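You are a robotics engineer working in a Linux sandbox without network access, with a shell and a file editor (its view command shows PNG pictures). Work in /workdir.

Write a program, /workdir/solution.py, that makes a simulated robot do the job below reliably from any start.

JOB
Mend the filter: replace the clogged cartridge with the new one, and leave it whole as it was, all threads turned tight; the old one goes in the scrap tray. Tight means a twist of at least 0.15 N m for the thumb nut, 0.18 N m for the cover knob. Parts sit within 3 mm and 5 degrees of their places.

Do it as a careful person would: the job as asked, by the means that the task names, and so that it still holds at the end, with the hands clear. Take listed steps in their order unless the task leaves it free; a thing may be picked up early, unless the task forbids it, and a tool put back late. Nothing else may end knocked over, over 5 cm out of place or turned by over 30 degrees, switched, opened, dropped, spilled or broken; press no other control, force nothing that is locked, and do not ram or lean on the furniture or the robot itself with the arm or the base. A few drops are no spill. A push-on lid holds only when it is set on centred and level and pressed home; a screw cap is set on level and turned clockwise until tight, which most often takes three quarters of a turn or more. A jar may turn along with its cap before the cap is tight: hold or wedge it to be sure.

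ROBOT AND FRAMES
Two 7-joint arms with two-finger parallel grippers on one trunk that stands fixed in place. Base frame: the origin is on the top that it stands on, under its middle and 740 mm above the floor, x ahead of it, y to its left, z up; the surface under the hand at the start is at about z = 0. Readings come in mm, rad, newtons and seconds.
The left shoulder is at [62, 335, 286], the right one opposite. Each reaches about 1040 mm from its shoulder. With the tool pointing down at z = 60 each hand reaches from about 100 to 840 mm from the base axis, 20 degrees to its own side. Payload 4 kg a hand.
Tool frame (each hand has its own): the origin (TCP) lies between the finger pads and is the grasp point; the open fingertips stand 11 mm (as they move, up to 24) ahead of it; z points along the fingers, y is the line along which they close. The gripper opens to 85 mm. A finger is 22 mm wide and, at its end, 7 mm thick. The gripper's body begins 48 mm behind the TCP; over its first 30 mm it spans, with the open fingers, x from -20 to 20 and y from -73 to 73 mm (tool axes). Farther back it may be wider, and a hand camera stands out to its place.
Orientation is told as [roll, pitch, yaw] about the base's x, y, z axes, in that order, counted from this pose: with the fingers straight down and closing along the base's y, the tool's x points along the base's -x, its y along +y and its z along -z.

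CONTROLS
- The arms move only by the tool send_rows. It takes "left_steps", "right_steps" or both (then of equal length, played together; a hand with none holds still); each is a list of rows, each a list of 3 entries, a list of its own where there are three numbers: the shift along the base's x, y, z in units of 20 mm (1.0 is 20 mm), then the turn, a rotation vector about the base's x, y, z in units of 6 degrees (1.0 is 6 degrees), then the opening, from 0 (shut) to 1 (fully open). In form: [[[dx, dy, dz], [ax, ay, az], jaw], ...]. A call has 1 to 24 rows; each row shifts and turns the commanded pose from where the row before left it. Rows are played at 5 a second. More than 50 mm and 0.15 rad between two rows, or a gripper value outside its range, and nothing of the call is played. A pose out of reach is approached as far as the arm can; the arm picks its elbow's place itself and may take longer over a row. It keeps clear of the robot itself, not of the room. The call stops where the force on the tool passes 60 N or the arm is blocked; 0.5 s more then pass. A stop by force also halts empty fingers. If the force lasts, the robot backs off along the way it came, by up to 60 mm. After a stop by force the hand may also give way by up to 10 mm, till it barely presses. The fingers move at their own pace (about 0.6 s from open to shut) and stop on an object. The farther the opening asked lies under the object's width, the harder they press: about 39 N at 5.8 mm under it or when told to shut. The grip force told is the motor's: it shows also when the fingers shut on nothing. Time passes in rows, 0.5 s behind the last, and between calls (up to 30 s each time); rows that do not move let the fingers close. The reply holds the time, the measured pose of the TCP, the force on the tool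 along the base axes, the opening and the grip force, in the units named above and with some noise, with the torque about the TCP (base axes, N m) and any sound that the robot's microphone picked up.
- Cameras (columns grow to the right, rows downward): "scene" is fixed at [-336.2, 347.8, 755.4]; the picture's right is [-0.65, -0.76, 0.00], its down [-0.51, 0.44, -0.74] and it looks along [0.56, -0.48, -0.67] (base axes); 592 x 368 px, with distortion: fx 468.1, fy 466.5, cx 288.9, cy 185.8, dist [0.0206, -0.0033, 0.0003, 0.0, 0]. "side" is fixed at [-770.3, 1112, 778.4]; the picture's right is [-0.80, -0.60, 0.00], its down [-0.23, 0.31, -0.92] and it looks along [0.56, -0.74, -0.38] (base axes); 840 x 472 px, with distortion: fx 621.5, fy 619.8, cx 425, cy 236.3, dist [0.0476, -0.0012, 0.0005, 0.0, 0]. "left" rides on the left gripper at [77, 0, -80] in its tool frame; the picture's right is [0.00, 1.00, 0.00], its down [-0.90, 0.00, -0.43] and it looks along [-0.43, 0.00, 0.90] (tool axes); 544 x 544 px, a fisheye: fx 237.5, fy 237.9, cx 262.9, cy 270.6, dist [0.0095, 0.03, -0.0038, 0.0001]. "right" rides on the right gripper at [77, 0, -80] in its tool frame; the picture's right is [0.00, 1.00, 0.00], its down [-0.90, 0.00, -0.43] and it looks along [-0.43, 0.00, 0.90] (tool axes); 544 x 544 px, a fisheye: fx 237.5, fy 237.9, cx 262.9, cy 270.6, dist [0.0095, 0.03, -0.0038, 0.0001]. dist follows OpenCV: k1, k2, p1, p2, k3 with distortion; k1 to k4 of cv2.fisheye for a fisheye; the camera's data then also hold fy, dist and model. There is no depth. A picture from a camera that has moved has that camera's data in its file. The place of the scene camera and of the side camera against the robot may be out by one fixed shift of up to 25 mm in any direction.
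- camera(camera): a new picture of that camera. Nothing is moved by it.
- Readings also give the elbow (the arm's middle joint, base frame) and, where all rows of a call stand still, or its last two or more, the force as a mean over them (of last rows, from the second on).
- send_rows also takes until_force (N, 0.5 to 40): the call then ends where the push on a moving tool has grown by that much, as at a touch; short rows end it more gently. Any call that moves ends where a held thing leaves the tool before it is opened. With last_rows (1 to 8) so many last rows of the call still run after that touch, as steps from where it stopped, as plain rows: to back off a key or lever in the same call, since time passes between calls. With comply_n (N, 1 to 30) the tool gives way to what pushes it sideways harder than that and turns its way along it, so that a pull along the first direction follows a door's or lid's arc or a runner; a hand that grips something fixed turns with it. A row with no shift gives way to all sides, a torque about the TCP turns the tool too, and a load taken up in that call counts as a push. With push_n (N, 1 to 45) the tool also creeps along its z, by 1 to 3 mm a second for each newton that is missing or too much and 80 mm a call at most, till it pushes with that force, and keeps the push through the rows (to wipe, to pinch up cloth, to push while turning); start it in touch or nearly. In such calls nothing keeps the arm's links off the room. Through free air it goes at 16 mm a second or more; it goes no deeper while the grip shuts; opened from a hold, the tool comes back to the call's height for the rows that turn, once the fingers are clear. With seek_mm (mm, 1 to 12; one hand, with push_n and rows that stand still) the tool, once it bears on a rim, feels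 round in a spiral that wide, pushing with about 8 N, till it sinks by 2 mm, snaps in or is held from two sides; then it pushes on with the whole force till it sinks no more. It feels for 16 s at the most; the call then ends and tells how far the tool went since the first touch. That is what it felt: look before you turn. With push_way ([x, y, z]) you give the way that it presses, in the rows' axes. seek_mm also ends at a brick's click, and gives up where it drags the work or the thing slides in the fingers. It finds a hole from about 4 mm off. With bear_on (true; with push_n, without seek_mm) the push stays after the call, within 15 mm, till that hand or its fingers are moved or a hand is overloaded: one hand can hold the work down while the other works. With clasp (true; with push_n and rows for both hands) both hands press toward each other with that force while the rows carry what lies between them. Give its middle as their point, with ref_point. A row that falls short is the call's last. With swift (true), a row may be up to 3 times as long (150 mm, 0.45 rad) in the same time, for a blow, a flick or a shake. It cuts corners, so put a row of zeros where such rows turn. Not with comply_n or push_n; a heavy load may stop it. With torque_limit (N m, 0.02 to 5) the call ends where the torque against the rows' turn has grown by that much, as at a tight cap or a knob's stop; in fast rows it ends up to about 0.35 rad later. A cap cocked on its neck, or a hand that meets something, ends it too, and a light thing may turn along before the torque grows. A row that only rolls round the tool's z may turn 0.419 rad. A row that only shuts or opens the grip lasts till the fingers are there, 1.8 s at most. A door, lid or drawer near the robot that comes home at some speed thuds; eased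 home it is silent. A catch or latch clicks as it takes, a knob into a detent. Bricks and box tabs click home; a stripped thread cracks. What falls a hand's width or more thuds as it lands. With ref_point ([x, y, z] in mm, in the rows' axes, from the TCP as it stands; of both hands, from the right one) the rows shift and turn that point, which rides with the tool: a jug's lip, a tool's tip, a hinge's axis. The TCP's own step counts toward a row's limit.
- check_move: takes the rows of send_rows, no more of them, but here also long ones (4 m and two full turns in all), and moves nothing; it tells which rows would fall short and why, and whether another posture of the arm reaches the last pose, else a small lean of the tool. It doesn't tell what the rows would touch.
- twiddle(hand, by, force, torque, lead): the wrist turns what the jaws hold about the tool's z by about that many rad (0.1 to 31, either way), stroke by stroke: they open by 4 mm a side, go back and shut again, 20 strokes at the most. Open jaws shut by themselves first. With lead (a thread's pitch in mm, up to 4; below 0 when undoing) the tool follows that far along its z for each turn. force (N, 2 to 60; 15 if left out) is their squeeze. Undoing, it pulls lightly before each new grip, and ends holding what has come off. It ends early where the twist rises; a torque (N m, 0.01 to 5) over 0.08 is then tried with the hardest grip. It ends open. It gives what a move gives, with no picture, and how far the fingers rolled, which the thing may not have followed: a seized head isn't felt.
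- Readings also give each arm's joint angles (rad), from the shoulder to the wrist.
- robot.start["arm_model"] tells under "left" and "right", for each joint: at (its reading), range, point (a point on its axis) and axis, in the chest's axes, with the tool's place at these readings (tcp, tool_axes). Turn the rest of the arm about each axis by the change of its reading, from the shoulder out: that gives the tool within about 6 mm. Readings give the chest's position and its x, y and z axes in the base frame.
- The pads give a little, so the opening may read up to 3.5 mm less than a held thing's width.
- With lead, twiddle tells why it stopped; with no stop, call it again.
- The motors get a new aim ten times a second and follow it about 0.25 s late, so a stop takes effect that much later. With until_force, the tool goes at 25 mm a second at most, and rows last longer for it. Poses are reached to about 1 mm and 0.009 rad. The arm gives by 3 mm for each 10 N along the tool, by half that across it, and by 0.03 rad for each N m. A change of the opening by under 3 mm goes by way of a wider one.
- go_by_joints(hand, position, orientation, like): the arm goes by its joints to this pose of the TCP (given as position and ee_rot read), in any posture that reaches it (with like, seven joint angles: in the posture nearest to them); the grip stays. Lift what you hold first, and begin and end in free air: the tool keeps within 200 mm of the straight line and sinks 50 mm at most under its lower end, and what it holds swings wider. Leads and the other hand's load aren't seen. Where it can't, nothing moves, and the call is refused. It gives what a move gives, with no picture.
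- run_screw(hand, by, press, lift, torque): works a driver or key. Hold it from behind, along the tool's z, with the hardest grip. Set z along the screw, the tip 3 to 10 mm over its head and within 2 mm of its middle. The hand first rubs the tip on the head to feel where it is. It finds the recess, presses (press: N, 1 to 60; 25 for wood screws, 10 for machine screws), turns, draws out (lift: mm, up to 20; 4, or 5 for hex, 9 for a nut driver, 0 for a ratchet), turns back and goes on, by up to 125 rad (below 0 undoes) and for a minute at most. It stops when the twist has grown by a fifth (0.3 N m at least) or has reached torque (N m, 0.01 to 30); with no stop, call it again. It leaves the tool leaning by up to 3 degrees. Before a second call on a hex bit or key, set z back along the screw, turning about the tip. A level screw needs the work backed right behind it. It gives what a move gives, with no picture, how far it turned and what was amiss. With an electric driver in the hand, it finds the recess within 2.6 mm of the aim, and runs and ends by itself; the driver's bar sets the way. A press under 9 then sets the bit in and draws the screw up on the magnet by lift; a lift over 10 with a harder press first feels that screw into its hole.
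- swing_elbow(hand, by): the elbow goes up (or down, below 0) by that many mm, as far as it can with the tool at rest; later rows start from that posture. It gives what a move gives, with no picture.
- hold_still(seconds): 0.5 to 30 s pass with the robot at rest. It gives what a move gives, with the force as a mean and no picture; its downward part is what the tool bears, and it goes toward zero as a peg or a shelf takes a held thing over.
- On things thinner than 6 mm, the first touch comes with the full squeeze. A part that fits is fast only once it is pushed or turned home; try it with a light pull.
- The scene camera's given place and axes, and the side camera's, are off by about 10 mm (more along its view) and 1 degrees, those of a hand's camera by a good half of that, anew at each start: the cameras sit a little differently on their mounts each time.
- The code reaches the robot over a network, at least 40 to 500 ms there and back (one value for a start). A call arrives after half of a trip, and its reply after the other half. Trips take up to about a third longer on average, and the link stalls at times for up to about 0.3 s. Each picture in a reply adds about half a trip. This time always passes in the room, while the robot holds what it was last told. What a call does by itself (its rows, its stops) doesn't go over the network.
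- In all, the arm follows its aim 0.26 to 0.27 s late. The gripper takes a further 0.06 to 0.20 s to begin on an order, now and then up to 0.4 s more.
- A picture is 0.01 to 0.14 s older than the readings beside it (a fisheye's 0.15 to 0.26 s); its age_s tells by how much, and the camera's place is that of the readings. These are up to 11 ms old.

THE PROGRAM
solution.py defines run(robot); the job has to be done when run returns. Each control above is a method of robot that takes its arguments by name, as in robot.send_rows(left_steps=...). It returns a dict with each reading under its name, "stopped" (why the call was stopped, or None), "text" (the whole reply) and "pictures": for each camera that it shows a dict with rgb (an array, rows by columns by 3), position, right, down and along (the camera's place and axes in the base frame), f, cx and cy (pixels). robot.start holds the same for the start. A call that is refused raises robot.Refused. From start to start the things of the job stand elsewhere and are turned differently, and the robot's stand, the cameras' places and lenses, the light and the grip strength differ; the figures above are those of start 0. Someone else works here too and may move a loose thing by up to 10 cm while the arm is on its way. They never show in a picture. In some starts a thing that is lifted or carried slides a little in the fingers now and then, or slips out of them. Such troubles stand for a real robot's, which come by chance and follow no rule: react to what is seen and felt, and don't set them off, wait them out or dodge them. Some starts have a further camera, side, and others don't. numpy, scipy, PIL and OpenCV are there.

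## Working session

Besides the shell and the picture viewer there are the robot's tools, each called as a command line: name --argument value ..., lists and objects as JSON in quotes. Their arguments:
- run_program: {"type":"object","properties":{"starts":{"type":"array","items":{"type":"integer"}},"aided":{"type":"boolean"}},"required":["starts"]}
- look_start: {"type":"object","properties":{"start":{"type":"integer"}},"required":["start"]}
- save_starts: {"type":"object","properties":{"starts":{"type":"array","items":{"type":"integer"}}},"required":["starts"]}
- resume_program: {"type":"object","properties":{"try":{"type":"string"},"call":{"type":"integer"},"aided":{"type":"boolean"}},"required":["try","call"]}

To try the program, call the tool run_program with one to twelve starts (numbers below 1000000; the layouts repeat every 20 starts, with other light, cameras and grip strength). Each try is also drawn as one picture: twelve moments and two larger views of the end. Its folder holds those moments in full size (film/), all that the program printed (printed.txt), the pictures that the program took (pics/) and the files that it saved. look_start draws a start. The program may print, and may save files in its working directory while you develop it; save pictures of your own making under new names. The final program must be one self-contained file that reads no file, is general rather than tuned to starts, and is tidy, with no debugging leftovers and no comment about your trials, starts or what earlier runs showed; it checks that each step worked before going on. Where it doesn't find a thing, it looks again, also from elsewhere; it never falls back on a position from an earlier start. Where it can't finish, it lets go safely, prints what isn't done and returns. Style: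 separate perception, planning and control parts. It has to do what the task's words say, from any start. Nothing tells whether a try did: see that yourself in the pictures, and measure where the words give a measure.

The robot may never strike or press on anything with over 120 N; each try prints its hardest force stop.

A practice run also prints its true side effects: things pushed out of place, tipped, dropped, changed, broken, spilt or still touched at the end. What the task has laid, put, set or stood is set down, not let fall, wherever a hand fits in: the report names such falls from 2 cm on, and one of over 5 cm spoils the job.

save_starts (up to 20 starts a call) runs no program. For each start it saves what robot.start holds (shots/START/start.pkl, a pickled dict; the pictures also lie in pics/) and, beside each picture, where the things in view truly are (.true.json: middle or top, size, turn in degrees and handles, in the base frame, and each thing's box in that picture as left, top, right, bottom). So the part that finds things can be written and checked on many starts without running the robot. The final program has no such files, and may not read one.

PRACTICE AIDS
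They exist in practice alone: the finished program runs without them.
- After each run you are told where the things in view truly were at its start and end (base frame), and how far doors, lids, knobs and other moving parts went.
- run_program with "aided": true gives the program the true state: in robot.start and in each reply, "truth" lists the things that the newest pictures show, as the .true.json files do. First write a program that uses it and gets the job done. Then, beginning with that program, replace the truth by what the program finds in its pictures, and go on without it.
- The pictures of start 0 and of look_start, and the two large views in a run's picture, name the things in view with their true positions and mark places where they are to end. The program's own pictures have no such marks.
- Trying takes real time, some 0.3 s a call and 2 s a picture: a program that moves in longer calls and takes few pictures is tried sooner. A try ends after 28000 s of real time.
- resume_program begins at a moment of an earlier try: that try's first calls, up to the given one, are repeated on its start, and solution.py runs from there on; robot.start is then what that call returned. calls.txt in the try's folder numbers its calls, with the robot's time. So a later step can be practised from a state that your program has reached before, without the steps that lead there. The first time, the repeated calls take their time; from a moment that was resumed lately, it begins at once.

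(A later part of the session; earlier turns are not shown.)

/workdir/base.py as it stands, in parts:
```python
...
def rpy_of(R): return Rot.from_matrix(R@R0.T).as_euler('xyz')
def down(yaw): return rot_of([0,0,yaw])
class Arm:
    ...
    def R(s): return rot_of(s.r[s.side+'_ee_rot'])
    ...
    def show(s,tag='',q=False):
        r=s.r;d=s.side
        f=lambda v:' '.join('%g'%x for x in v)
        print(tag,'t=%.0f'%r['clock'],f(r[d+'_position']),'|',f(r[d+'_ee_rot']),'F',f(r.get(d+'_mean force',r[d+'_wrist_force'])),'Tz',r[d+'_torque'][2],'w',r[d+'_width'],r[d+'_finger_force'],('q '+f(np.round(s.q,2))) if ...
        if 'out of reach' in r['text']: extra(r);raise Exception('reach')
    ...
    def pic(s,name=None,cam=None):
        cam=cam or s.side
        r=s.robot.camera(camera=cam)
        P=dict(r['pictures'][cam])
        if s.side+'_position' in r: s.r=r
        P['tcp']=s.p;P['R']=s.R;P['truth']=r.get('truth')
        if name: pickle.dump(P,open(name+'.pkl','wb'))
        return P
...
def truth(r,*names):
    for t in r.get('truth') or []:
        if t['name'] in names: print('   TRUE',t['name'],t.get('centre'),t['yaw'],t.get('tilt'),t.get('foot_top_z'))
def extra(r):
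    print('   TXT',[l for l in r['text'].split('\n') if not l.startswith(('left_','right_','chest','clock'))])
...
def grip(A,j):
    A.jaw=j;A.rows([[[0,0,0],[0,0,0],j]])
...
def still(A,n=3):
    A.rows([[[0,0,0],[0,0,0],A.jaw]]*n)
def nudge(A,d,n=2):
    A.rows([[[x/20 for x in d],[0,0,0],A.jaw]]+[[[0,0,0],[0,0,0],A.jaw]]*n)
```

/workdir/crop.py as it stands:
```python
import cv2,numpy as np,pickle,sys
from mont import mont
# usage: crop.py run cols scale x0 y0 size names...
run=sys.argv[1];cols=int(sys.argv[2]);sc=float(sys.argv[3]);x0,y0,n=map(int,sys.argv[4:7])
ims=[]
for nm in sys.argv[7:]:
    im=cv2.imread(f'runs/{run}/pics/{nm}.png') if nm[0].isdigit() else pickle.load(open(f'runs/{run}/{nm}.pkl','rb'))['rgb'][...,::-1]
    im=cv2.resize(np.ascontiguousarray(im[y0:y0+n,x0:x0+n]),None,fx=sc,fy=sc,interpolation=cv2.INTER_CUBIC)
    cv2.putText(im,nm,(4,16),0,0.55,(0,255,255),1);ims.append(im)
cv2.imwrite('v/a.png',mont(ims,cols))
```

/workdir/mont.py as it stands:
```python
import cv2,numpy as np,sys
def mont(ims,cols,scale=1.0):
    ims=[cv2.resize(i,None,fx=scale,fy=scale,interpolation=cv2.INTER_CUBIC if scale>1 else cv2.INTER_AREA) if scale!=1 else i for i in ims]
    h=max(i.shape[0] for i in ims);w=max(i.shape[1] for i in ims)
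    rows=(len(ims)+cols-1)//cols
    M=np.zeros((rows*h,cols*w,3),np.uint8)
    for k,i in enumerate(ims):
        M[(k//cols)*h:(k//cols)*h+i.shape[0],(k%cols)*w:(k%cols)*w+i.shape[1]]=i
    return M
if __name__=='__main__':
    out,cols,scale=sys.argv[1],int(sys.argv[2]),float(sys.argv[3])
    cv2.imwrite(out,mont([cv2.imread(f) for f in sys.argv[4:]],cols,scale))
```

```bash
cd /workdir; tail -4 runs/006_start0/calls.txt; cat >> base.py <<'E'
Z3=[0,0,0]
def yaw_of(A): return rpy_of(A.R)[2]
def go(A,p,yaw,jaw=None,step=40,settle=1,**k):
    p=np.array(p,float)
    if jaw is not None:A.jaw=jaw
    d=p-A.p;a=Rot.from_matrix(down(yaw)@A.R.T).as_rotvec()
    n=int(max(1,np.ceil(np.linalg.norm(d)/step),np.ceil(np.linalg.norm(a)/0.14)))
    rows=[[list(map(float,d/n/20)),list(map(float,a/n/np.radians(6))),float(A.jaw)]]*n+[[Z3,Z3,A.jaw]]*settle
    while rows:
        A.rows(rows[:24],**k);rows=rows[24:]
        if A.r['stopped']:A.show('stopped');return
    if np.linalg.norm(A.p-p)>5:A.show('short',1);extra(A.r);raise Exception('short')
def rollrows(ang,d,jaw):
    n=int(np.ceil(abs(ang)/0.415))
    return [[[float(x)/n/20 for x in d],[0,0,float(-ang/n/np.radians(6))],jaw]]*n
def level(A,p,jaw):
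    a=Rot.from_matrix(down(yaw_of(A))@A.R.T).as_rotvec()
    return [[list(map(float,(np.array(p)-A.p)/20)),list(map(float,a/np.radians(6))),jaw]]
def tr(A,*n): 
    truth(A.robot.camera(camera=A.side),*n)
E
cat base.py > solution.py; cat >> solution.py <<'E'
def run(robot):
    np.set_printoptions(precision=3,suppress=True,linewidth=150)
    A=Arm(robot,'left');A.jaw=0
    y=np.radians(108)
    go(A,A.p+[0,0,25],yaw_of(A),step=10);go(A,[190,-70,160],y);A.show('',1);A.pic('k_hand')
    go(A,[310,-130,160],y);go(A,[310,-130,42],y);A.show()
    go(A,[310,-130,18],y,step=2,until_force=3);extra(A.r)
    grip(A,0.6);A.show();go(A,[310,-130,120],y);A.pic('k0');tr(A,'cover knob')
    go(A,[190,-70,150],y,jaw=1);A.pic('c0')
    go(A,[190,-70,92],y);go(A,[190,-70,92],y);A.show();grip(A,0.5);A.show('cover');A.pic('c1')
    go(A,[190,-70,180],y,step=10);A.show();A.pic('c2');tr(A,'filter cover')
    go(A,[310,-30,180],y);go(A,[310,-30,68],y)
    go(A,[310,-30,45],y,step=2,until_force=3)
    grip(A,1);go(A,[310,-30,120],y);A.pic('c3');tr(A,'filter cover')
    go(A,[310,-30,200],y);A.pic('c4')
    go(A,[190,-70,150],y,jaw=0.5);A.pic('n0')
    go(A,[190,-70,99],y);A.show();A.pic('n1')
    S=4.19
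    A.rows(rollrows(S/2,Z3,0.5))
    for i in range(24):
        A.rows(level(A,[190,-70,99+0.67*i],0.5)+[[Z3,Z3,0]]+rollrows(-S,[0,0,0.67],0)+[[[0,0,0.125],Z3,0]]+[[Z3,Z3,0]]*3);A.show('pull');tr(A,'thumb nut')
        if abs(A.r['left_mean force'][2])<2:break
        A.rows([[Z3,Z3,0.5]]+rollrows(S,[0,0,-2.5],0.5))
E
```

```text
94 195.7 s send_rows
95 197.2 s send_rows
96 197.3 s camera
97 197.5 s camera
```

resume_program --try "006_start0" --call 95 --aided true

```text
start 0: the program ran to its end; ended at 333 s after 62 calls; force stops 0; side effects: vac nut is still touched; picture: runs/007_start0/film.png
truly, at the start (base frame, mm): new cartridge middle [152.0, -200.0, 16.0], turned -1.0 degrees; filter cover middle [190.0, -70.0, 67.0], turned -90.0 degrees; thumb nut middle [190.0, -70.0, 80.0], turned -90.0 degrees; cover knob middle [190.0, -70.0, 108.0], turned -90.0 degrees; clogged cartridge middle [190.0, -70.0, 58.0], turned -90.0 degrees; vac scrap top [134.0, 162.0, 4.0], turned -69.0 degrees; filter leaflet middle [554.0, -140.0, 133.0], turned -83.0 degrees
truly, at the end (base frame, mm): new cartridge middle [152.0, -200.0, 16.0], turned -1.0 degrees; filter cover middle [311.0, -32.0, 31.0], turned -90.0 degrees; thumb nut middle [189.0, -69.0, 93.0], turned 154.0 degrees; cover knob middle [310.0, -127.0, 11.0], turned 51.0 degrees; clogged cartridge middle [190.0, -70.0, 58.0], turned -90.0 degrees; vac scrap top [134.0, 162.0, 4.0], turned -69.0 degrees; scrap tray middle [134.0, 162.0, 18.0], turned -69.0 degrees; filter leaflet middle [554.0, -140.0, 133.0], turned -83.0 degrees
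 -4.014]", "stopped in row 9 (left hand): the force on the tool changed by as much as was asked; the commanded pose now lies on the row's line, as far along as the tool got"]
 t=207 309.9 -128.1 27.9 | -0.002 0.002 1.885 F -0.07 0.3 0.03 Tz 0.0 w 51.4 0.0  
   TRUE cover knob [310.0, -127.0, 11.0] 51.0 0 [0.0, 22.0]
 t=213 190.3 -70.7 92.2 | 0.004 0.002 1.885 F 0.1 0.6 -0.4 Tz -0.05 w 85.3 0.1  
cover t=214 189.7 -70.6 92.3 | 0.004 0.002 1.885 F 0.31 0.29 0.56 Tz 0.01 w 51.7 33.6  
 t=217 189.9 -70.9 179.7 | -0.002 -0.002 1.885 F 0.5 0.8 -1.5 Tz 0.02 w 51.7 33.1  
   TRUE filter cover [190.0, -70.0, 154.0] -90.0 0 [123.0, 185.0]
stopped t=223 311.1 -32 56.4 | 0.001 0.003 1.885 F 0.6 -0.3 0.2 Tz 0.01 w 51.7 33.0  stopped in row 8 (left hand): the force on the tool changed by as much as was asked; the commanded pose now lies on the row's line, as far along as the tool got
   TRUE filter cover [311.0, -32.0, 31.0] -90.0 0 [0.0, 61.0]
 t=231 190.1 -69.9 98.5 | 0.002 0.005 1.888 F -1 0.1 0.3 Tz -0.02 w 42.6 0.1  
pull t=239 190.6 -69.4 99.7 | 0 0.006 -2.299 F 1.68 -3.15 -5.53 Tz 0.03 w 31.3 38.6  
   TRUE thumb nut [190.0, -70.0, 81.0] 151.0 0 [75.0, 87.0]
pull t=250 190.2 -69.6 101 | 0.005 0 -2.292 F 3.86 -0.74 -5.32 Tz 0.0 w 31.5 38.8  
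   TRUE thumb nut [190.0, -70.0, 82.0] 32.0 0 [76.0, 88.0]
pull t=260 189.7 -70 101.2 | 0.009 -0.002 -2.295 F 2.1 -3.87 -6.19 Tz 0.0 w 31.0 38.5  
   TRUE thumb nut [190.0, -70.0, 83.0] -87.0 0 [77.0, 89.0]
pull t=271 190 -69.9 102.3 | 0.007 0.002 -2.3 F -0.6 1.07 -6.1 Tz 0.01 w 30.9 38.7  
   TRUE thumb nut [190.0, -70.0, 84.0] 153.0 0 [78.0, 90.0]
pull t=281 190 -70.1 103.5 | 0.002 0.002 -2.3 F 1.21 -0.79 -6.06 Tz -0.01 w 30.7 38.6  
   TRUE thumb nut [190.0, -70.0, 85.0] 33.0 0 [79.0, 91.0]
pull t=291 190.1 -69.6 104.5 | 0.009 0 -2.292 F 2.66 0.65 -3.95 Tz -0.04 w 30.8 39.1  
   TRUE thumb nut [190.0, -70.0, 86.0] -87.0 0 [80.0, 92.0]
pull t=301 189.6 -70.2 104.1 | 0.005 -0.002 -2.3 F -1.62 1.59 -8.6 Tz 0.03 w 30.7 39.1  
   TRUE thumb nut [190.0, -70.0, 87.0] 154.0 0 [81.0, 93.0]
pull t=312 189.5 -70.4 105.8 | 0.004 -0.005 -2.303 F -1.06 -2.19 -6.04 Tz 0.05 w 30.9 39.0  
   TRUE thumb nut [190.0, -70.0, 88.0] 33.0 0 [82.0, 94.0]
pull t=323 190.4 -69.5 105.2 | 0.004 -0.003 -2.293 F 2.78 -0.39 -6.98 Tz 0.01 w 30.7 38.7  
   TRUE thumb nut [190.0, -70.0, 89.0] -86.0 0 [83.0, 95.0]
pull t=333 188.6 -69.2 108 | 0.004 0 -2.304 F -0.07 -0.04 -0.26 Tz -0.01 w 30.9 38.8  
   TRUE thumb nut [189.0, -69.0, 93.0] 154.0 0 [86.0, 99.0]
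```

```bash
cd /workdir; tail -3 runs/007_start0/calls.txt; python3 crop.py 007_start0 4 1.6 120 150 300 k_hand k0 c0 c1 c2 c3 c4 n1
```

```text
155 327.6 s send_rows
156 333.1 s send_rows
157 333.2 s camera
```

View /workdir/v/a.png

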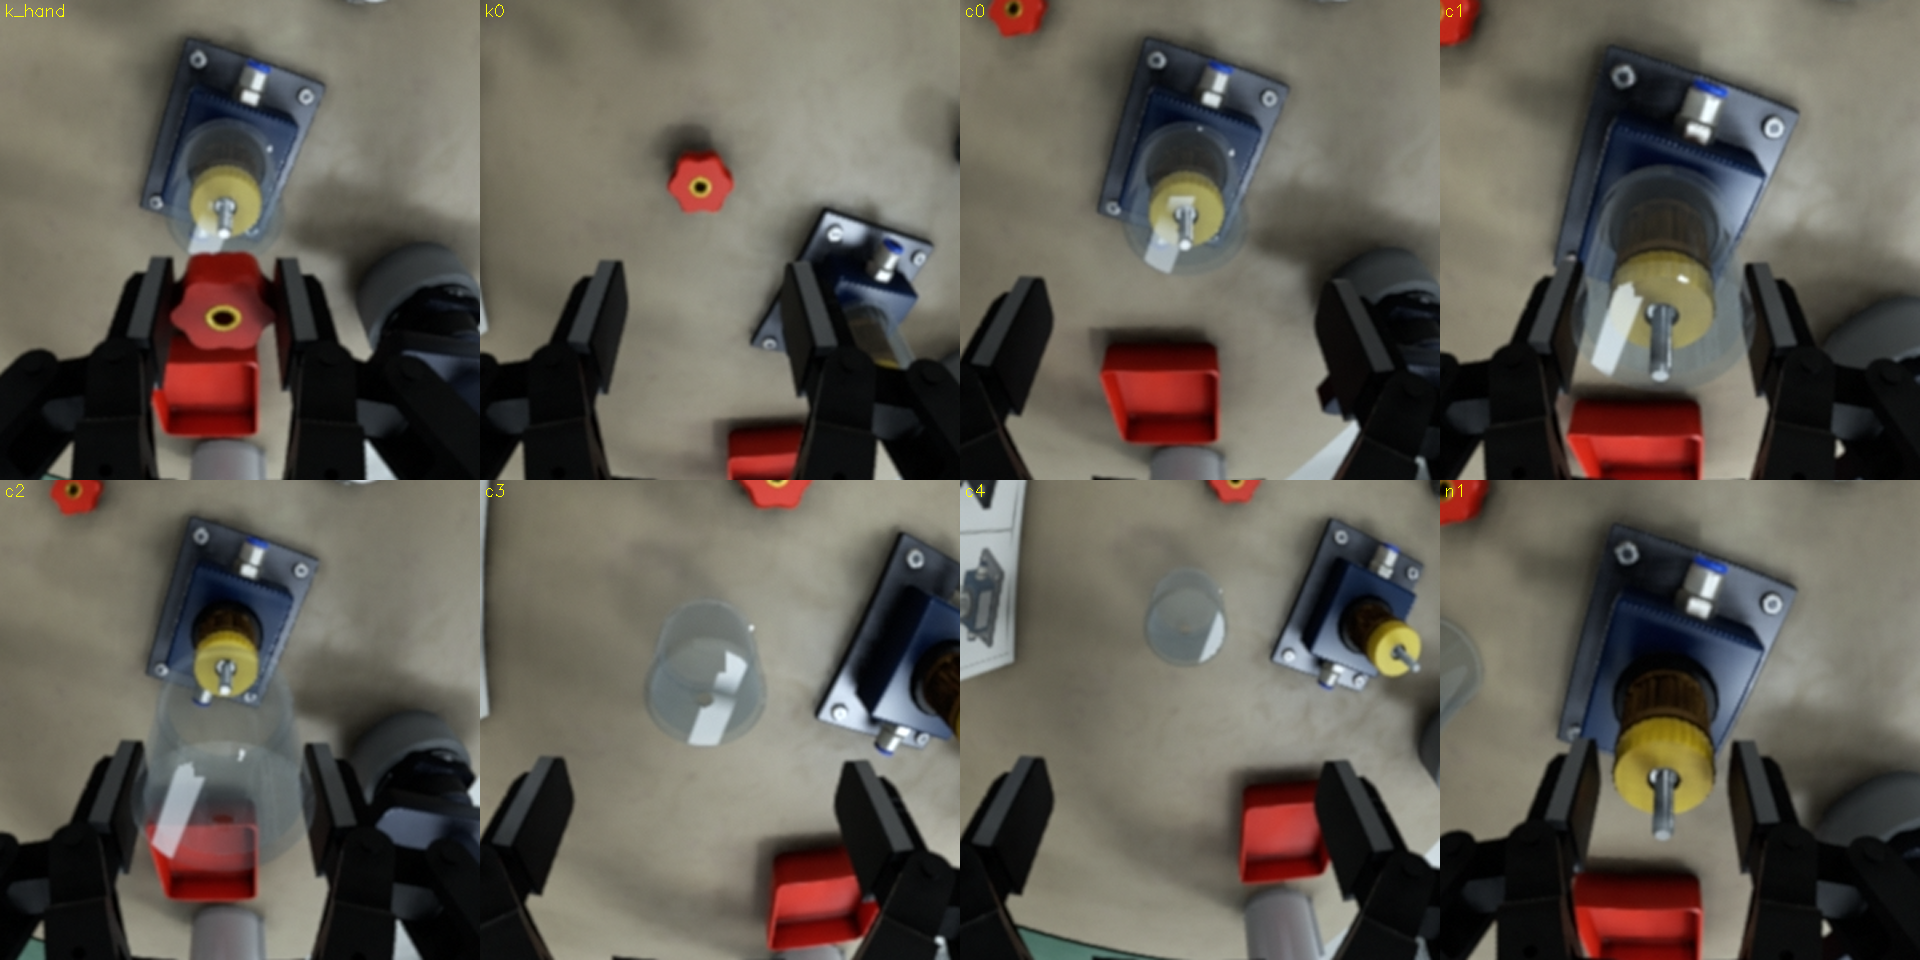

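```bash
cd /workdir; cat base.py > solution.py; cat >> solution.py <<'E'
def run(robot):
    np.set_printoptions(precision=3,suppress=True,linewidth=150)
    A=Arm(robot,'left');A.jaw=0
    y=np.radians(108)
    def touch(p,z,f=3,tag='touch'):
        go(A,[p[0],p[1],z],y,step=2,until_force=f,settle=0)
    go(A,A.p+[0,0,35],yaw_of(A),step=10);go(A,[190,-70,145],y);A.pic('n_hand')
    go(A,[260,-190,145],y);go(A,[260,-190,35],y);touch([260,-190],15)
    grip(A,0.6);go(A,[260,-190,90],y);A.pic('n0');tr(A,'thumb nut')
    go(A,[260,-190,150],y);go(A,[190,-70,150],y,jaw=0.65);go(A,[190,-70,78],y);A.pic('o0');grip(A,0.2);A.show('old')
    go(A,[190,-70,160],y,step=10);A.pic('o_hand');tr(A,'clogged cartridge')
    go(A,[300,60,160],y);go(A,[300,60,45],y);touch([300,60],25);grip(A,0.65);go(A,[300,60,130],y);A.pic('o1')
    go(A,[215,-20,135],y);go(A,[190,-70,135],y,jaw=1);A.pic('s0');go(A,[190,-70,100],y);A.pic('s1');go(A,[190,-70,150],y)
    go(A,[152,-200,150],y,jaw=0.65);go(A,[152,-200,90],y);A.pic('w0');go(A,[152,-200,36],y);A.pic('w1');grip(A,0.2);A.show('new')
    go(A,[152,-200,160],y);A.pic('w_hand');tr(A,'new cartridge')
    go(A,[190,-70,160],y);go(A,[190,-70,145],y);A.show('over');A.pic('w2');touch([190,-70],70);tr(A,'new cartridge')
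    grip(A,0.65);go(A,[190,-70,150],y);A.pic('w3');tr(A,'new cartridge')
    go(A,[260,-190,150],y);go(A,[260,-190,25],y);grip(A,0);A.show('nut');go(A,[260,-190,145],y);tr(A,'thumb nut')
    go(A,[190,-70,145],y);go(A,[190,-70,132],y);A.show('over');A.pic('n2');tr(A,'thumb nut')
E
```

```text
(no output)
```

resume_program --try "007_start0" --call 156 --aided true

```text
start 0: the program ran to its end; ended at 400 s after 58 calls; force stops 0; side effects: vac nut is still touched; picture: runs/008_start0/film.png
truly, at the start (base frame, mm): new cartridge middle [152.0, -200.0, 16.0], turned -1.0 degrees; filter cover middle [190.0, -70.0, 67.0], turned -90.0 degrees; thumb nut middle [190.0, -70.0, 80.0], turned -90.0 degrees; cover knob middle [190.0, -70.0, 108.0], turned -90.0 degrees; clogged cartridge middle [190.0, -70.0, 58.0], turned -90.0 degrees; vac scrap top [134.0, 162.0, 4.0], turned -69.0 degrees; filter leaflet middle [554.0, -140.0, 133.0], turned -83.0 degrees
truly, at the end (base frame, mm): new cartridge middle [189.0, -69.0, 58.0], turned 0.0 degrees; filter cover middle [311.0, -31.0, 31.0], turned -90.0 degrees; thumb nut middle [190.0, -70.0, 113.0], turned 33.0 degrees; cover knob middle [310.0, -127.0, 11.0], turned 51.0 degrees; clogged cartridge middle [302.0, 59.0, 16.0], turned -90.0 degrees; vac scrap top [134.0, 162.0, 4.0], turned -69.0 degrees; scrap tray middle [134.0, 162.0, 18.0], turned -69.0 degrees; filter leaflet middle [554.0, -140.0, 133.0], turned -83.0 degrees
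stopped t=342 260.8 -190.1 23.6 | -0.004 -0.005 1.88 F 0.5 -0.8 0.3 Tz -0.01 w 31.1 39.4  stopped in row 8 (left hand): the force on the tool changed by as much as was asked; the commanded pose now lies on the row's line, as far along as the tool got
   TRUE thumb nut [260.0, -189.0, 6.0] 33.0 0 [0.0, 12.0]
old t=350 190 -70.4 75.9 | -0.005 -0.002 1.887 F -0.05 -0.04 -0.04 Tz -0.06 w 33.3 38.7  
   TRUE clogged cartridge [190.0, -70.0, 143.0] -90.0 0 [127.0, 159.0]
stopped t=359 302 59.5 33.9 | 0 0 1.889 F 0.4 0.1 0.6 Tz 0.03 w 33.3 38.9  stopped in row 7 (left hand): the force on the tool changed by as much as was asked; the commanded pose now lies on the row's line, as far along as the tool got
new t=373 153 -199.7 36 | 0.005 -0.004 1.89 F 0.06 0.08 0.06 Tz -0.02 w 33.2 38.8  
   TRUE new cartridge [151.0, -201.0, 142.0] -1.0 1 [126.0, 159.0]
over t=378 191.1 -69.8 144.5 | 0.004 -0.005 1.88 F -0.4 0.1 0.4 Tz 0.0 w 33.2 38.6  
stopped t=387 188.8 -68.7 78.3 | -0.004 0.005 1.887 F 0 -0.4 -0.6 Tz 0.0 w 33.2 38.6  stopped in row 11 (left hand): the force on the tool changed by as much as was asked; the commanded pose now lies on the row's line, as far along as the tool got
   TRUE new cartridge [189.0, -69.0, 58.0] 0.0 1 [42.0, 75.0]
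   TRUE new cartridge [189.0, -69.0, 58.0] 0.0 0 [42.0, 74.0]
nut t=395 261.8 -189.3 26.1 | 0.004 0.005 1.885 F -0.2 -0.13 0.02 Tz -0.01 w 30.8 38.6  
   TRUE thumb nut [261.0, -191.0, 126.0] 33.0 0 [120.0, 132.0]
over t=400 190.6 -70.1 132.8 | 0 0.005 1.885 F -0.6 0 -0.3 Tz 0.02 w 30.8 38.6  
   TRUE thumb nut [190.0, -70.0, 113.0] 33.0 0 [107.0, 119.0]
```

```bash
cd /workdir; tail -3 runs/008_start0/calls.txt; python3 crop.py 008_start0 4 1.6 120 150 300 n_hand n0 o_hand s0 s1 w0 w2 w3
```

```text
212 399.5 s send_rows
213 399.6 s camera
214 399.9 s camera
```

View /workdir/v/a.png

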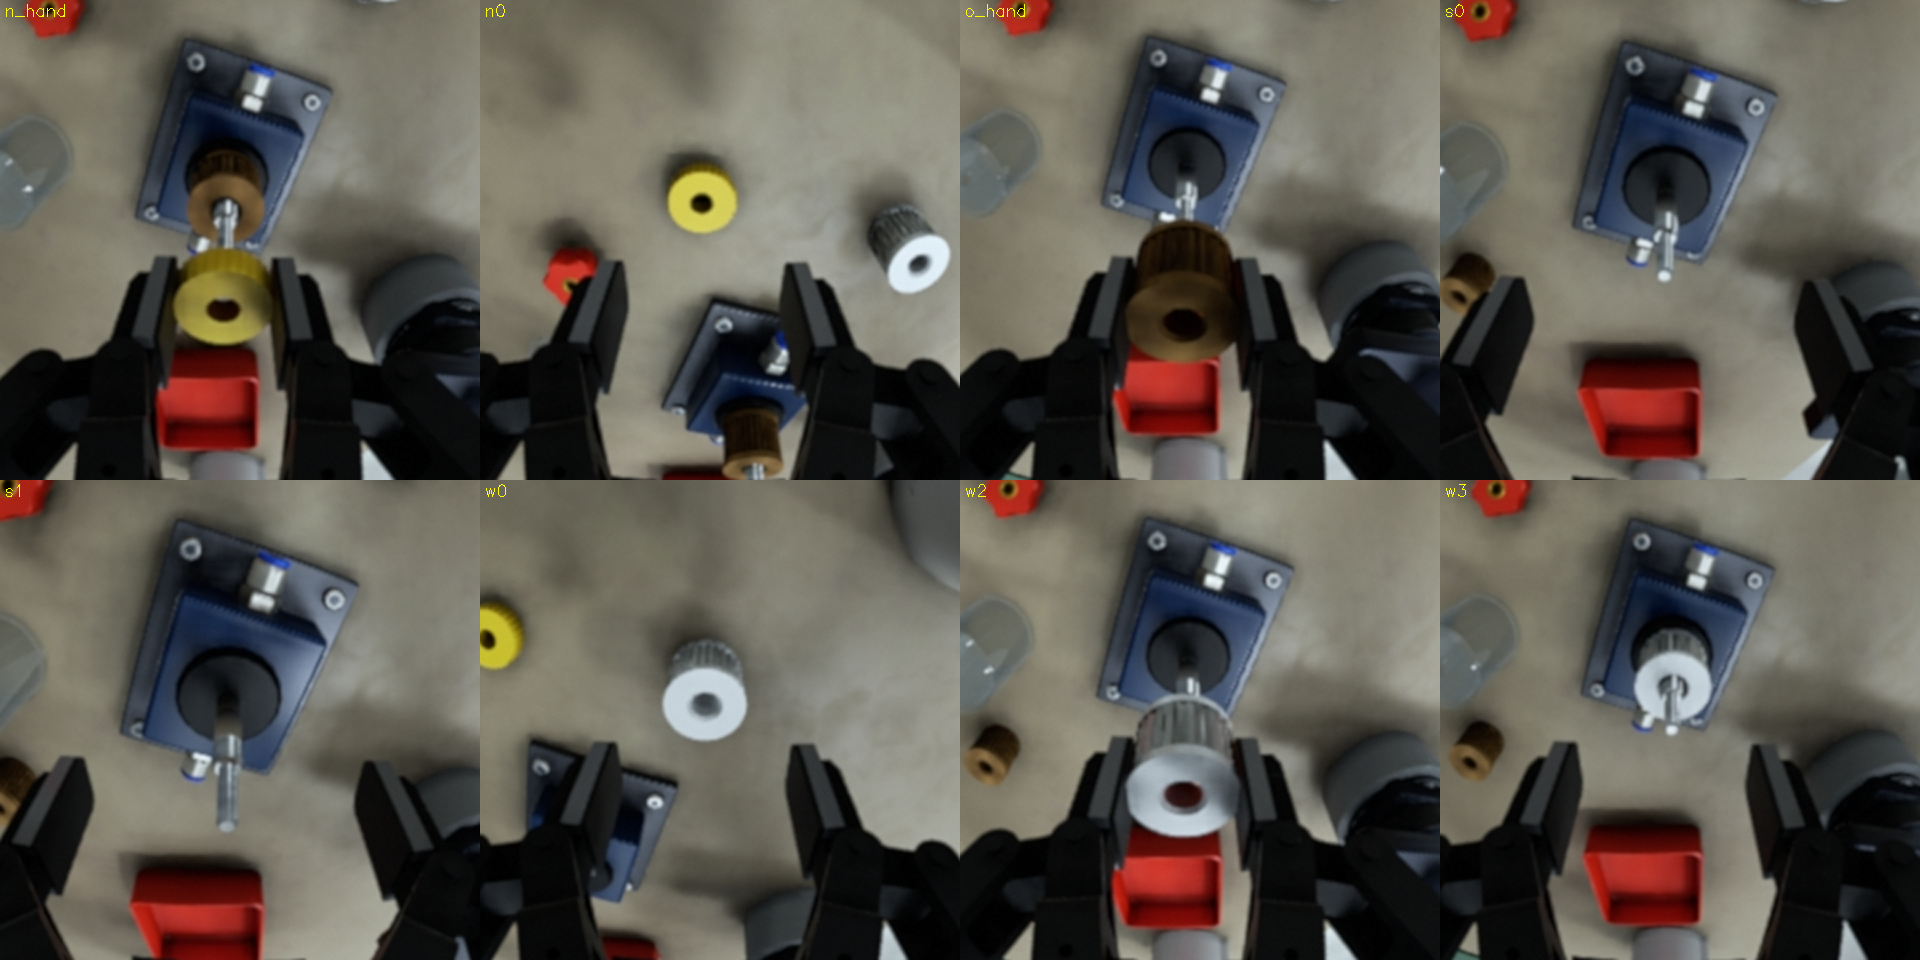

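```bash
cd /workdir
cat base.py > solution.py; cat >> solution.py <<'E'
def run(robot):
    np.set_printoptions(precision=3,suppress=True,linewidth=150)
    A=Arm(robot,'left');A.jaw=0
    y=np.radians(108)
    def rel(d,step=2,**k):
        n=int(np.ceil(np.linalg.norm(d)/step))
        A.rows([[[x/n/20 for x in d],Z3,A.jaw]]*n,**k)
    def sh(t):
        if A.r['stopped']:A.r['stopped']=A.r['stopped'][:70]
        A.show(t)
    go(A,[190,-70,116],y,step=5);sh('above')
    for off in (3,2,1.2):
        go(A,[190+off,-70,116],y);sh('off %g'%off);rel([0,0,-12],1,until_force=4);sh(' touch');still(A);sh('  still');tr(A,'thumb nut')
        rel([0,0,7],4)
    go(A,[190,-70,116],y);A.rows(rollrows(-2.09,Z3,0));A.rows(level(A,[190,-70,116],0)+[[Z3,Z3,0]]);sh('wound')
    rel([0,0,-12],1,until_force=4);sh(' touch');still(A);sh('  still');tr(A,'thumb nut')
    S=4.19
    for i in range(14):
        A.rows([[Z3,Z3,0]]+rollrows(S,[0,0,-1],0),**(dict(push_n=4) if i<2 else dict(torque_limit=0.15)));sh('turn');tr(A,'thumb nut')
        if A.r['stopped']:break
        if i<2:
            z=A.p[2];nudge(A,[0,0,3],3);sh('pull');nudge(A,[0,0,-3],0)
            if abs(A.p[2]-z)>1.5:print('not engaged')
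        z=A.p[2]
        A.rows([[Z3,Z3,0.5]]+rollrows(-S,Z3,0.5));A.rows(level(A,[190,-70,z],0.5))
        if i==7:break
E
```

```text
(no output)
```

resume_program --try "008_start0" --call 212 --aided true

```text
start 0: the program ran to its end; ended at 520 s after 58 calls; force stops 0; side effects: none; picture: runs/009_start0/film.png
truly, at the start (base frame, mm): new cartridge middle [152.0, -200.0, 16.0], turned -1.0 degrees; filter cover middle [190.0, -70.0, 67.0], turned -90.0 degrees; thumb nut middle [190.0, -70.0, 80.0], turned -90.0 degrees; cover knob middle [190.0, -70.0, 108.0], turned -90.0 degrees; clogged cartridge middle [190.0, -70.0, 58.0], turned -90.0 degrees; vac scrap top [134.0, 162.0, 4.0], turned -69.0 degrees; filter leaflet middle [554.0, -140.0, 133.0], turned -83.0 degrees
truly, at the end (base frame, mm): new cartridge middle [189.0, -69.0, 58.0], turned 0.0 degrees; filter cover middle [311.0, -31.0, 31.0], turned -90.0 degrees; thumb nut middle [190.0, -70.0, 81.0], turned 31.0 degrees; cover knob middle [310.0, -127.0, 11.0], turned 51.0 degrees; clogged cartridge middle [302.0, 60.0, 16.0], turned -89.0 degrees; vac scrap top [134.0, 162.0, 4.0], turned -69.0 degrees; scrap tray middle [134.0, 162.0, 18.0], turned -69.0 degrees; filter leaflet middle [554.0, -140.0, 133.0], turned -83.0 degrees
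5 1.885 F -0.3 1 -0.2 Tz 0.0 w 30.8 38.5  
 touch t=410 190 -70 109.7 | 0.004 0.005 1.883 F -1.3 1.6 1.9 Tz -0.01 w 30.8 38.9  stopped in row 8 (left hand): the force on the tool changed by as much
  still t=411 190 -70 109.7 | 0.004 0.004 1.883 F -3.94 1.33 0.86 Tz 0.0 w 30.8 38.3  
   TRUE thumb nut [190.0, -70.0, 89.0] 33.0 0 [83.0, 95.0]
off 1.2 t=414 191.1 -70.6 115.4 | 0 -0.007 1.885 F 0.1 -0.3 -0.2 Tz 0.05 w 30.8 38.4  
 touch t=416 190.3 -70.1 109.8 | 0 -0.009 1.885 F 0 0.3 0.7 Tz -0.03 w 30.8 38.9  stopped in row 8 (left hand): the force on the tool changed by as much
  still t=417 190.3 -70.1 109.8 | 0.002 -0.009 1.884 F -2.06 -0.36 0.44 Tz -0.01 w 30.8 38.3  
   TRUE thumb nut [190.0, -70.0, 89.0] 33.0 0 [83.0, 95.0]
wound t=423 190.7 -70.3 116.4 | -0.002 0.002 -2.307 F 0.3 0.4 -0.6 Tz 0.0 w 30.8 39.0  
 touch t=426 190.1 -69.8 110.2 | -0.002 0.002 -2.307 F 0.4 -0.2 0.3 Tz 0.03 w 30.8 38.9  stopped in row 9 (left hand): the force on the tool changed by as much
  still t=427 190.1 -69.8 110.2 | -0.002 0 -2.307 F -1.12 -1.57 0.03 Tz 0.0 w 30.8 38.8  
   TRUE thumb nut [190.0, -70.0, 89.0] 153.0 0 [83.0, 95.0]
turn t=434 189.9 -69.7 109.2 | -0.005 -0.004 -0.218 F -1.9 -0.3 4.9 Tz 0.02 w 30.8 39.3  
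   TRUE thumb nut [190.0, -70.0, 88.0] -88.0 0 [82.0, 94.0]
pull t=436 189.9 -69.7 109.3 | -0.005 -0.004 -0.216 F -1.54 -2.9 -2.25 Tz -0.04 w 30.8 38.1  
turn t=451 189.8 -69.7 108.3 | -0.003 0.005 -0.215 F -4.1 0.5 2.8 Tz 0.0 w 30.6 39.1  
   TRUE thumb nut [190.0, -70.0, 87.0] 32.0 0 [81.0, 93.0]
pull t=452 189.8 -69.7 108.3 | -0.003 0.007 -0.22 F -2.14 -1.95 -3.52 Tz 0.01 w 30.6 38.7  
turn t=464 189.6 -69.9 106.5 | -0.006 -0.002 -0.218 F -4.1 1.9 0.5 Tz 0.0 w 30.8 38.4  
   TRUE thumb nut [190.0, -70.0, 86.0] 152.0 0 [80.0, 92.0]
turn t=474 189.8 -69.9 105.7 | -0.005 -0.002 -0.213 F -1.7 1 1.7 Tz -0.01 w 30.8 38.3  
   TRUE thumb nut [190.0, -70.0, 85.0] -88.0 0 [79.0, 91.0]
turn t=484 188.6 -69.5 105 | -0.007 0.002 -0.218 F -4.2 1.4 -0.1 Tz 0.01 w 30.8 39.0  
   TRUE thumb nut [190.0, -70.0, 84.0] 32.0 0 [78.0, 90.0]
turn t=494 189.1 -69.7 104.4 | -0.005 -0.004 -0.22 F -1.7 -1.4 -0.6 Tz 0.0 w 31.0 38.5  
   TRUE thumb nut [190.0, -70.0, 83.0] 151.0 0 [77.0, 89.0]
turn t=504 190.5 -70.1 102.4 | -0.003 -0.002 -0.213 F -1.2 0.3 0.5 Tz 0.02 w 30.8 38.8  
   TRUE thumb nut [190.0, -70.0, 82.0] -88.0 0 [76.0, 88.0]
turn t=514 189.4 -69.7 101.4 | -0.005 0 -0.218 F -4 0.8 -0.2 Tz 0.02 w 30.8 38.9  
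   TRUE thumb nut [190.0, -70.0, 81.0] 32.0 0 [75.0, 87.0]
```

```bash
cd /workdir; tail -3 runs/009_start0/calls.txt; head -16 runs/009_start0/printed.txt
```

```text
268 513.8 s camera
269 518.9 s send_rows
270 519.8 s send_rows
above t=400 189.4 -70.8 115.5 | 0.005 -0.002 1.885 F 0.2 0.8 0.6 Tz -0.01 w 30.8 38.5  
off 3 t=402 192.7 -70 116.8 | -0.005 0 1.883 F -2.8 1.4 0.9 Tz -0.02 w 30.8 38.5  
 touch t=404 192.6 -69.9 110.8 | -0.005 0.002 1.885 F -1.2 0.6 0.7 Tz 0.02 w 30.8 38.9  stopped in row 9 (left hand): the force on the tool changed by as much
  still t=405 192.5 -69.9 110.8 | -0.005 0.002 1.885 F -0.46 0.17 0.45 Tz 0.03 w 30.8 38.4  
   TRUE thumb nut [193.0, -70.0, 90.0] 33.0 1 [84.0, 96.0]
off 2 t=408 192.5 -70.8 116.1 | 0.004 0.005 1.885 F -0.3 1 -0.2 Tz 0.0 w 30.8 38.5  
 touch t=410 190 -70 109.7 | 0.004 0.005 1.883 F -1.3 1.6 1.9 Tz -0.01 w 30.8 38.9  stopped in row 8 (left hand): the force on the tool changed by as much
  still t=411 190 -70 109.7 | 0.004 0.004 1.883 F -3.94 1.33 0.86 Tz 0.0 w 30.8 38.3  
   TRUE thumb nut [190.0, -70.0, 89.0] 33.0 0 [83.0, 95.0]
off 1.2 t=414 191.1 -70.6 115.4 | 0 -0.007 1.885 F 0.1 -0.3 -0.2 Tz 0.05 w 30.8 38.4  
 touch t=416 190.3 -70.1 109.8 | 0 -0.009 1.885 F 0 0.3 0.7 Tz -0.03 w 30.8 38.9  stopped in row 8 (left hand): the force on the tool changed by as much
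  still t=417 190.3 -70.1 109.8 | 0.002 -0.009 1.884 F -2.06 -0.36 0.44 Tz -0.01 w 30.8 38.3  
   TRUE thumb nut [190.0, -70.0, 89.0] 33.0 0 [83.0, 95.0]
wound t=423 190.7 -70.3 116.4 | -0.002 0.002 -2.307 F 0.3 0.4 -0.6 Tz 0.0 w 30.8 39.0  
 touch t=426 190.1 -69.8 110.2 | -0.002 0.002 -2.307 F 0.4 -0.2 0.3 Tz 0.03 w 30.8 38.9  stopped in row 9 (left hand): the force on the tool changed by as much
  still t=427 190.1 -69.8 110.2 | -0.002 0 -2.307 F -1.12 -1.57 0.03 Tz 0.0 w 30.8 38.8  
```

```bash
cd /workdir; cat base.py > solution.py; cat >> solution.py <<'E'
def run(robot):
    np.set_printoptions(precision=3,suppress=True,linewidth=150)
    A=Arm(robot,'left');A.jaw=0
    y=np.radians(108)
    def rel(d,step=2,**k):
        n=int(np.ceil(np.linalg.norm(d)/step))
        A.rows([[[x/n/20 for x in d],Z3,A.jaw]]*n,**k)
    def sh(t):
        if A.r['stopped']:A.r['stopped']=A.r['stopped'][:110]
        A.show(t)
    def turn(a,rate,dz=0,**k):
        n=int(np.ceil(abs(a)/rate));A.rows([[[0,0,dz/n/20],[0,0,-a/n/np.radians(6)],A.jaw]]*n,**k)
    grip(A,0);sh('shut')
    turn(3.0,0.3,-0.7,torque_limit=0.1);sh('fast')
    turn(1.6,0.07,-0.4,torque_limit=0.1);sh('slow');extra(A.r);still(A);sh('still');print(list(A.r)[-8:]);tr(A,'thumb nut')
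    for i in range(6):
        turn(0.03,0.03);sh('step')
        if abs(A.r['left_torque'][2])>0.35:break
    tr(A,'thumb nut')
    grip(A,0.55);go(A,A.p+[0,0,60],yaw_of(A));go(A,[190,-70,160],y)
    go(A,[311,-31,160],y,jaw=0.85);go(A,[311,-31,57],y);grip(A,0.5);sh('cover');go(A,[311,-31,175],y);tr(A,'filter cover');go(A,[190,-70,175],y);go(A,[190,-70,112],y,step=10,until_force=5)
    for off in (3.5,2.5,1.5,0):
        go(A,[190+off,-70,112],y);sh('off %g'%off);rel([0,0,-22],1.5,until_force=4);sh(' touch');tr(A,'filter cover')
        if A.p[2]<95:break
        rel([0,0,112-A.p[2]],4)
    grip(A,0.85);go(A,[190,-70,160],y);tr(A,'filter cover')
    go(A,[310,-127,160],y,jaw=0.6);go(A,[310,-127,29],np.radians(111));grip(A,0);sh('knob');go(A,[310,-127,145],y);go(A,[190,-70,145],y);tr(A,'cover knob')
E
```

```text
(no output)
```

resume_program --try "009_start0" --call 270 --aided true

```text
start 0: the program ran to its end; ended at 581 s after 46 calls; force stops 0; side effects: vac knob is still touched; picture: runs/010_start0/film.png
truly, at the start (base frame, mm): new cartridge middle [152.0, -200.0, 16.0], turned -1.0 degrees; filter cover middle [190.0, -70.0, 67.0], turned -90.0 degrees; thumb nut middle [190.0, -70.0, 80.0], turned -90.0 degrees; cover knob middle [190.0, -70.0, 108.0], turned -90.0 degrees; clogged cartridge middle [190.0, -70.0, 58.0], turned -90.0 degrees; vac scrap top [134.0, 162.0, 4.0], turned -69.0 degrees; filter leaflet middle [554.0, -140.0, 133.0], turned -83.0 degrees
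truly, at the end (base frame, mm): new cartridge middle [189.0, -69.0, 58.0], turned 0.0 degrees; filter cover middle [189.0, -70.0, 67.0], turned -90.0 degrees; thumb nut middle [190.0, -70.0, 80.0], turned 144.0 degrees; cover knob middle [189.0, -71.0, 126.0], turned 48.0 degrees; clogged cartridge middle [302.0, 60.0, 16.0], turned -89.0 degrees; vac scrap top [134.0, 162.0, 4.0], turned -69.0 degrees; scrap tray middle [134.0, 162.0, 18.0], turned -69.0 degrees; filter leaflet middle [554.0, -140.0, 133.0], turned -83.0 degrees
', "left joints allow a turn about the tool's z of", 'chest position', 'chest axes', 'truth', 'pictures']
   TRUE thumb nut [190.0, -70.0, 80.0] 153.0 0 [74.0, 86.0]
step t=530 190.2 -69.9 99.9 | -0.003 -0.002 -0.223 F -0.5 1 0 Tz 0.06 w 30.9 38.1  
step t=531 190.2 -69.9 99.9 | -0.003 -0.002 -0.253 F 0.3 0.4 0.4 Tz 0.01 w 30.9 38.4  
step t=532 190.2 -69.9 99.9 | -0.002 -0.001 -0.281 F 0 0.3 0.4 Tz 0.13 w 30.9 38.5  
step t=533 190.2 -69.9 99.9 | -0.002 -0.002 -0.314 F -0.3 -1.2 -0.8 Tz 0.21 w 30.9 38.6  
step t=534 190.2 -69.9 99.9 | -0.002 0 -0.344 F 0 1.4 1.8 Tz 0.25 w 30.9 38.6  
step t=535 190.2 -69.9 99.9 | -0.002 -0.002 -0.37 F -0.9 -1.3 -0.3 Tz 0.3 w 30.9 38.3  
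   TRUE thumb nut [190.0, -70.0, 80.0] 144.0 0 [74.0, 86.0]
cover t=546 310.4 -30.8 58 | -0.002 0.002 1.89 F -0.07 -0.13 -0.01 Tz -0.06 w 52.6 31.3  
   TRUE filter cover [311.0, -31.0, 147.0] -90.0 0 [117.0, 178.0]
off 3.5 t=554 193.8 -69.4 112.1 | 0 -0.002 1.89 F 0 1 -0.5 Tz 0.01 w 52.6 31.2  
 touch t=556 192.3 -69.7 108.6 | -0.002 0.004 1.881 F 0.1 0.1 0.1 Tz 0.0 w 52.6 31.6  stopped in row 5 (left hand): the force on the tool changed by as much as was asked; the commanded pose now li
   TRUE filter cover [193.0, -71.0, 81.0] -90.0 0 [51.0, 112.0]
off 2.5 t=558 192.3 -69 111.1 | 0.002 -0.004 1.89 F 0.2 -0.3 -0.9 Tz 0.01 w 51.9 31.2  
 touch t=560 191.6 -69.3 108.3 | 0.002 -0.004 1.89 F -1.5 0.9 1.2 Tz 0.01 w 51.9 31.7  stopped in row 5 (left hand): the force on the tool changed by as much as was asked; the commanded pose now li
   TRUE filter cover [192.0, -70.0, 81.0] -90.0 0 [50.0, 112.0]
off 1.5 t=562 191.1 -70.2 112.2 | 0.001 -0.003 1.881 F 0.4 0.9 -0.5 Tz -0.05 w 51.9 31.6  
 touch t=564 190.1 -70.3 107.5 | 0.001 -0.003 1.881 F 0.1 0.3 -0.9 Tz 0.01 w 51.9 31.6  stopped in row 6 (left hand): the force on the tool changed by as much as was asked; the commanded pose now li
   TRUE filter cover [190.0, -71.0, 80.0] -90.0 0 [49.0, 111.0]
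off 0 t=566 189.2 -69.3 112.3 | -0.004 0.005 1.883 F -0.2 0 -0.9 Tz 0.01 w 51.9 32.0  
 touch t=569 189.1 -69.3 94 | -0.004 0.005 1.881 F 0.2 0.5 0.4 Tz -0.01 w 51.9 31.6  stopped in row 15 (left hand): the force on the tool changed by as much as was asked; the commanded pose now l
   TRUE filter cover [189.0, -70.0, 67.0] -90.0 0 [36.0, 97.0]
   TRUE filter cover [189.0, -70.0, 67.0] -90.0 0 [36.0, 97.0]
knob t=578 308.6 -125.9 29.6 | 0 -0.002 1.934 F -0.18 0.24 -0.03 Tz 0.0 w 34.1 38.9  
   TRUE cover knob [189.0, -71.0, 126.0] 48.0 2 [115.0, 138.0]
```

```bash
cd /workdir; tail -3 runs/010_start0/calls.txt; head -12 runs/010_start0/printed.txt
```

```text
314 579.0 s send_rows
315 580.6 s send_rows
316 580.8 s camera
shut t=521 190 -70.2 100.8 | -0.004 0 -2.304 F 0.06 0.04 -0.04 Tz 0.03 w 30.9 39.1  
fast t=524 190 -69.6 100.2 | -0.007 0 0.976 F -0.4 -0.3 -0.7 Tz -0.01 w 30.9 38.9  
slow t=528 190.3 -69.9 99.9 | -0.005 0 -0.203 F 1.9 0.6 0.7 Tz -0.07 w 30.9 38.0  stopped in row 18 (left hand): the torque grew by the amount asked; the commanded pose is now the measured one
   TXT ["left joints allow a turn about the tool's z of: [2.094, -5.934]", 'stopped in row 18 (left hand): the torque grew by the amount asked; the commanded pose is now the measured one']
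still t=529 190.2 -69.9 99.9 | -0.004 -0.002 -0.199 F 0.66 0.14 0.72 Tz 0.07 w 30.9 39.0  
['right_finger_force', 'right_joint angles', 'right_elbow', "left joints allow a turn about the tool's z of", 'chest position', 'chest axes', 'truth', 'pictures']
   TRUE thumb nut [190.0, -70.0, 80.0] 153.0 0 [74.0, 86.0]
step t=530 190.2 -69.9 99.9 | -0.003 -0.002 -0.223 F -0.5 1 0 Tz 0.06 w 30.9 38.1  
step t=531 190.2 -69.9 99.9 | -0.003 -0.002 -0.253 F 0.3 0.4 0.4 Tz 0.01 w 30.9 38.4  
step t=532 190.2 -69.9 99.9 | -0.002 -0.001 -0.281 F 0 0.3 0.4 Tz 0.13 w 30.9 38.5  
step t=533 190.2 -69.9 99.9 | -0.002 -0.002 -0.314 F -0.3 -1.2 -0.8 Tz 0.21 w 30.9 38.6  
step t=534 190.2 -69.9 99.9 | -0.002 0 -0.344 F 0 1.4 1.8 Tz 0.25 w 30.9 38.6  
```

```bash
cd /workdir
cat base.py > solution.py; cat >> solution.py <<'E'
def run(robot):
    np.set_printoptions(precision=3,suppress=True,linewidth=150)
    A=Arm(robot,'left');A.jaw=0
    y=np.radians(108)
    def rel(d,step=2,**k):
        n=int(np.ceil(np.linalg.norm(d)/step))
        A.rows([[[x/n/20 for x in d],Z3,A.jaw]]*n,**k)
    def sh(t):
        if A.r['stopped']:A.r['stopped']=A.r['stopped'][:60]
        A.show(t)
    def turn(a,rate,dz=0,**k):
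        n=int(np.ceil(abs(a)/rate));A.rows([[[0,0,dz/n/20],[0,0,-a/n/np.radians(6)],A.jaw]]*n,**k)
    for off in (3,2):
        go(A,[190+off,-69.5,143],y);sh('off %g'%off);rel([0,0,-14],1,until_force=8);sh(' touch');tr(A,'cover knob')
        rel([0,0,143-A.p[2]],4)
    go(A,[193,-68,141],y);sh('seek')
    A.rows([[Z3,Z3,0]]*3,push_n=8,seek_mm=5);sh('sought');extra(A.r);tr(A,'cover knob')
    A.rows(rollrows(-2.09,Z3,0));sh('wound');tr(A,'cover knob')
    S=4.19
    for i in range(8):
        A.rows([[Z3,Z3,0]]+rollrows(S,[0,0,-0.67],0),**(dict(push_n=4) if i<1 else dict(torque_limit=0.15)));sh('turn');
        if i in(0,7):tr(A,'cover knob')
        if A.r['stopped']:break
        if i<1:
            z=A.p[2];nudge(A,[0,0,3],3);sh('pull');nudge(A,[0,0,-3],0)
        z=A.p[2]
        A.rows([[Z3,Z3,0.55]]+rollrows(-S,Z3,0.55));A.rows(level(A,[190,-70,z],0.55))
    grip(A,0)
E
```

```text
(no output)
```

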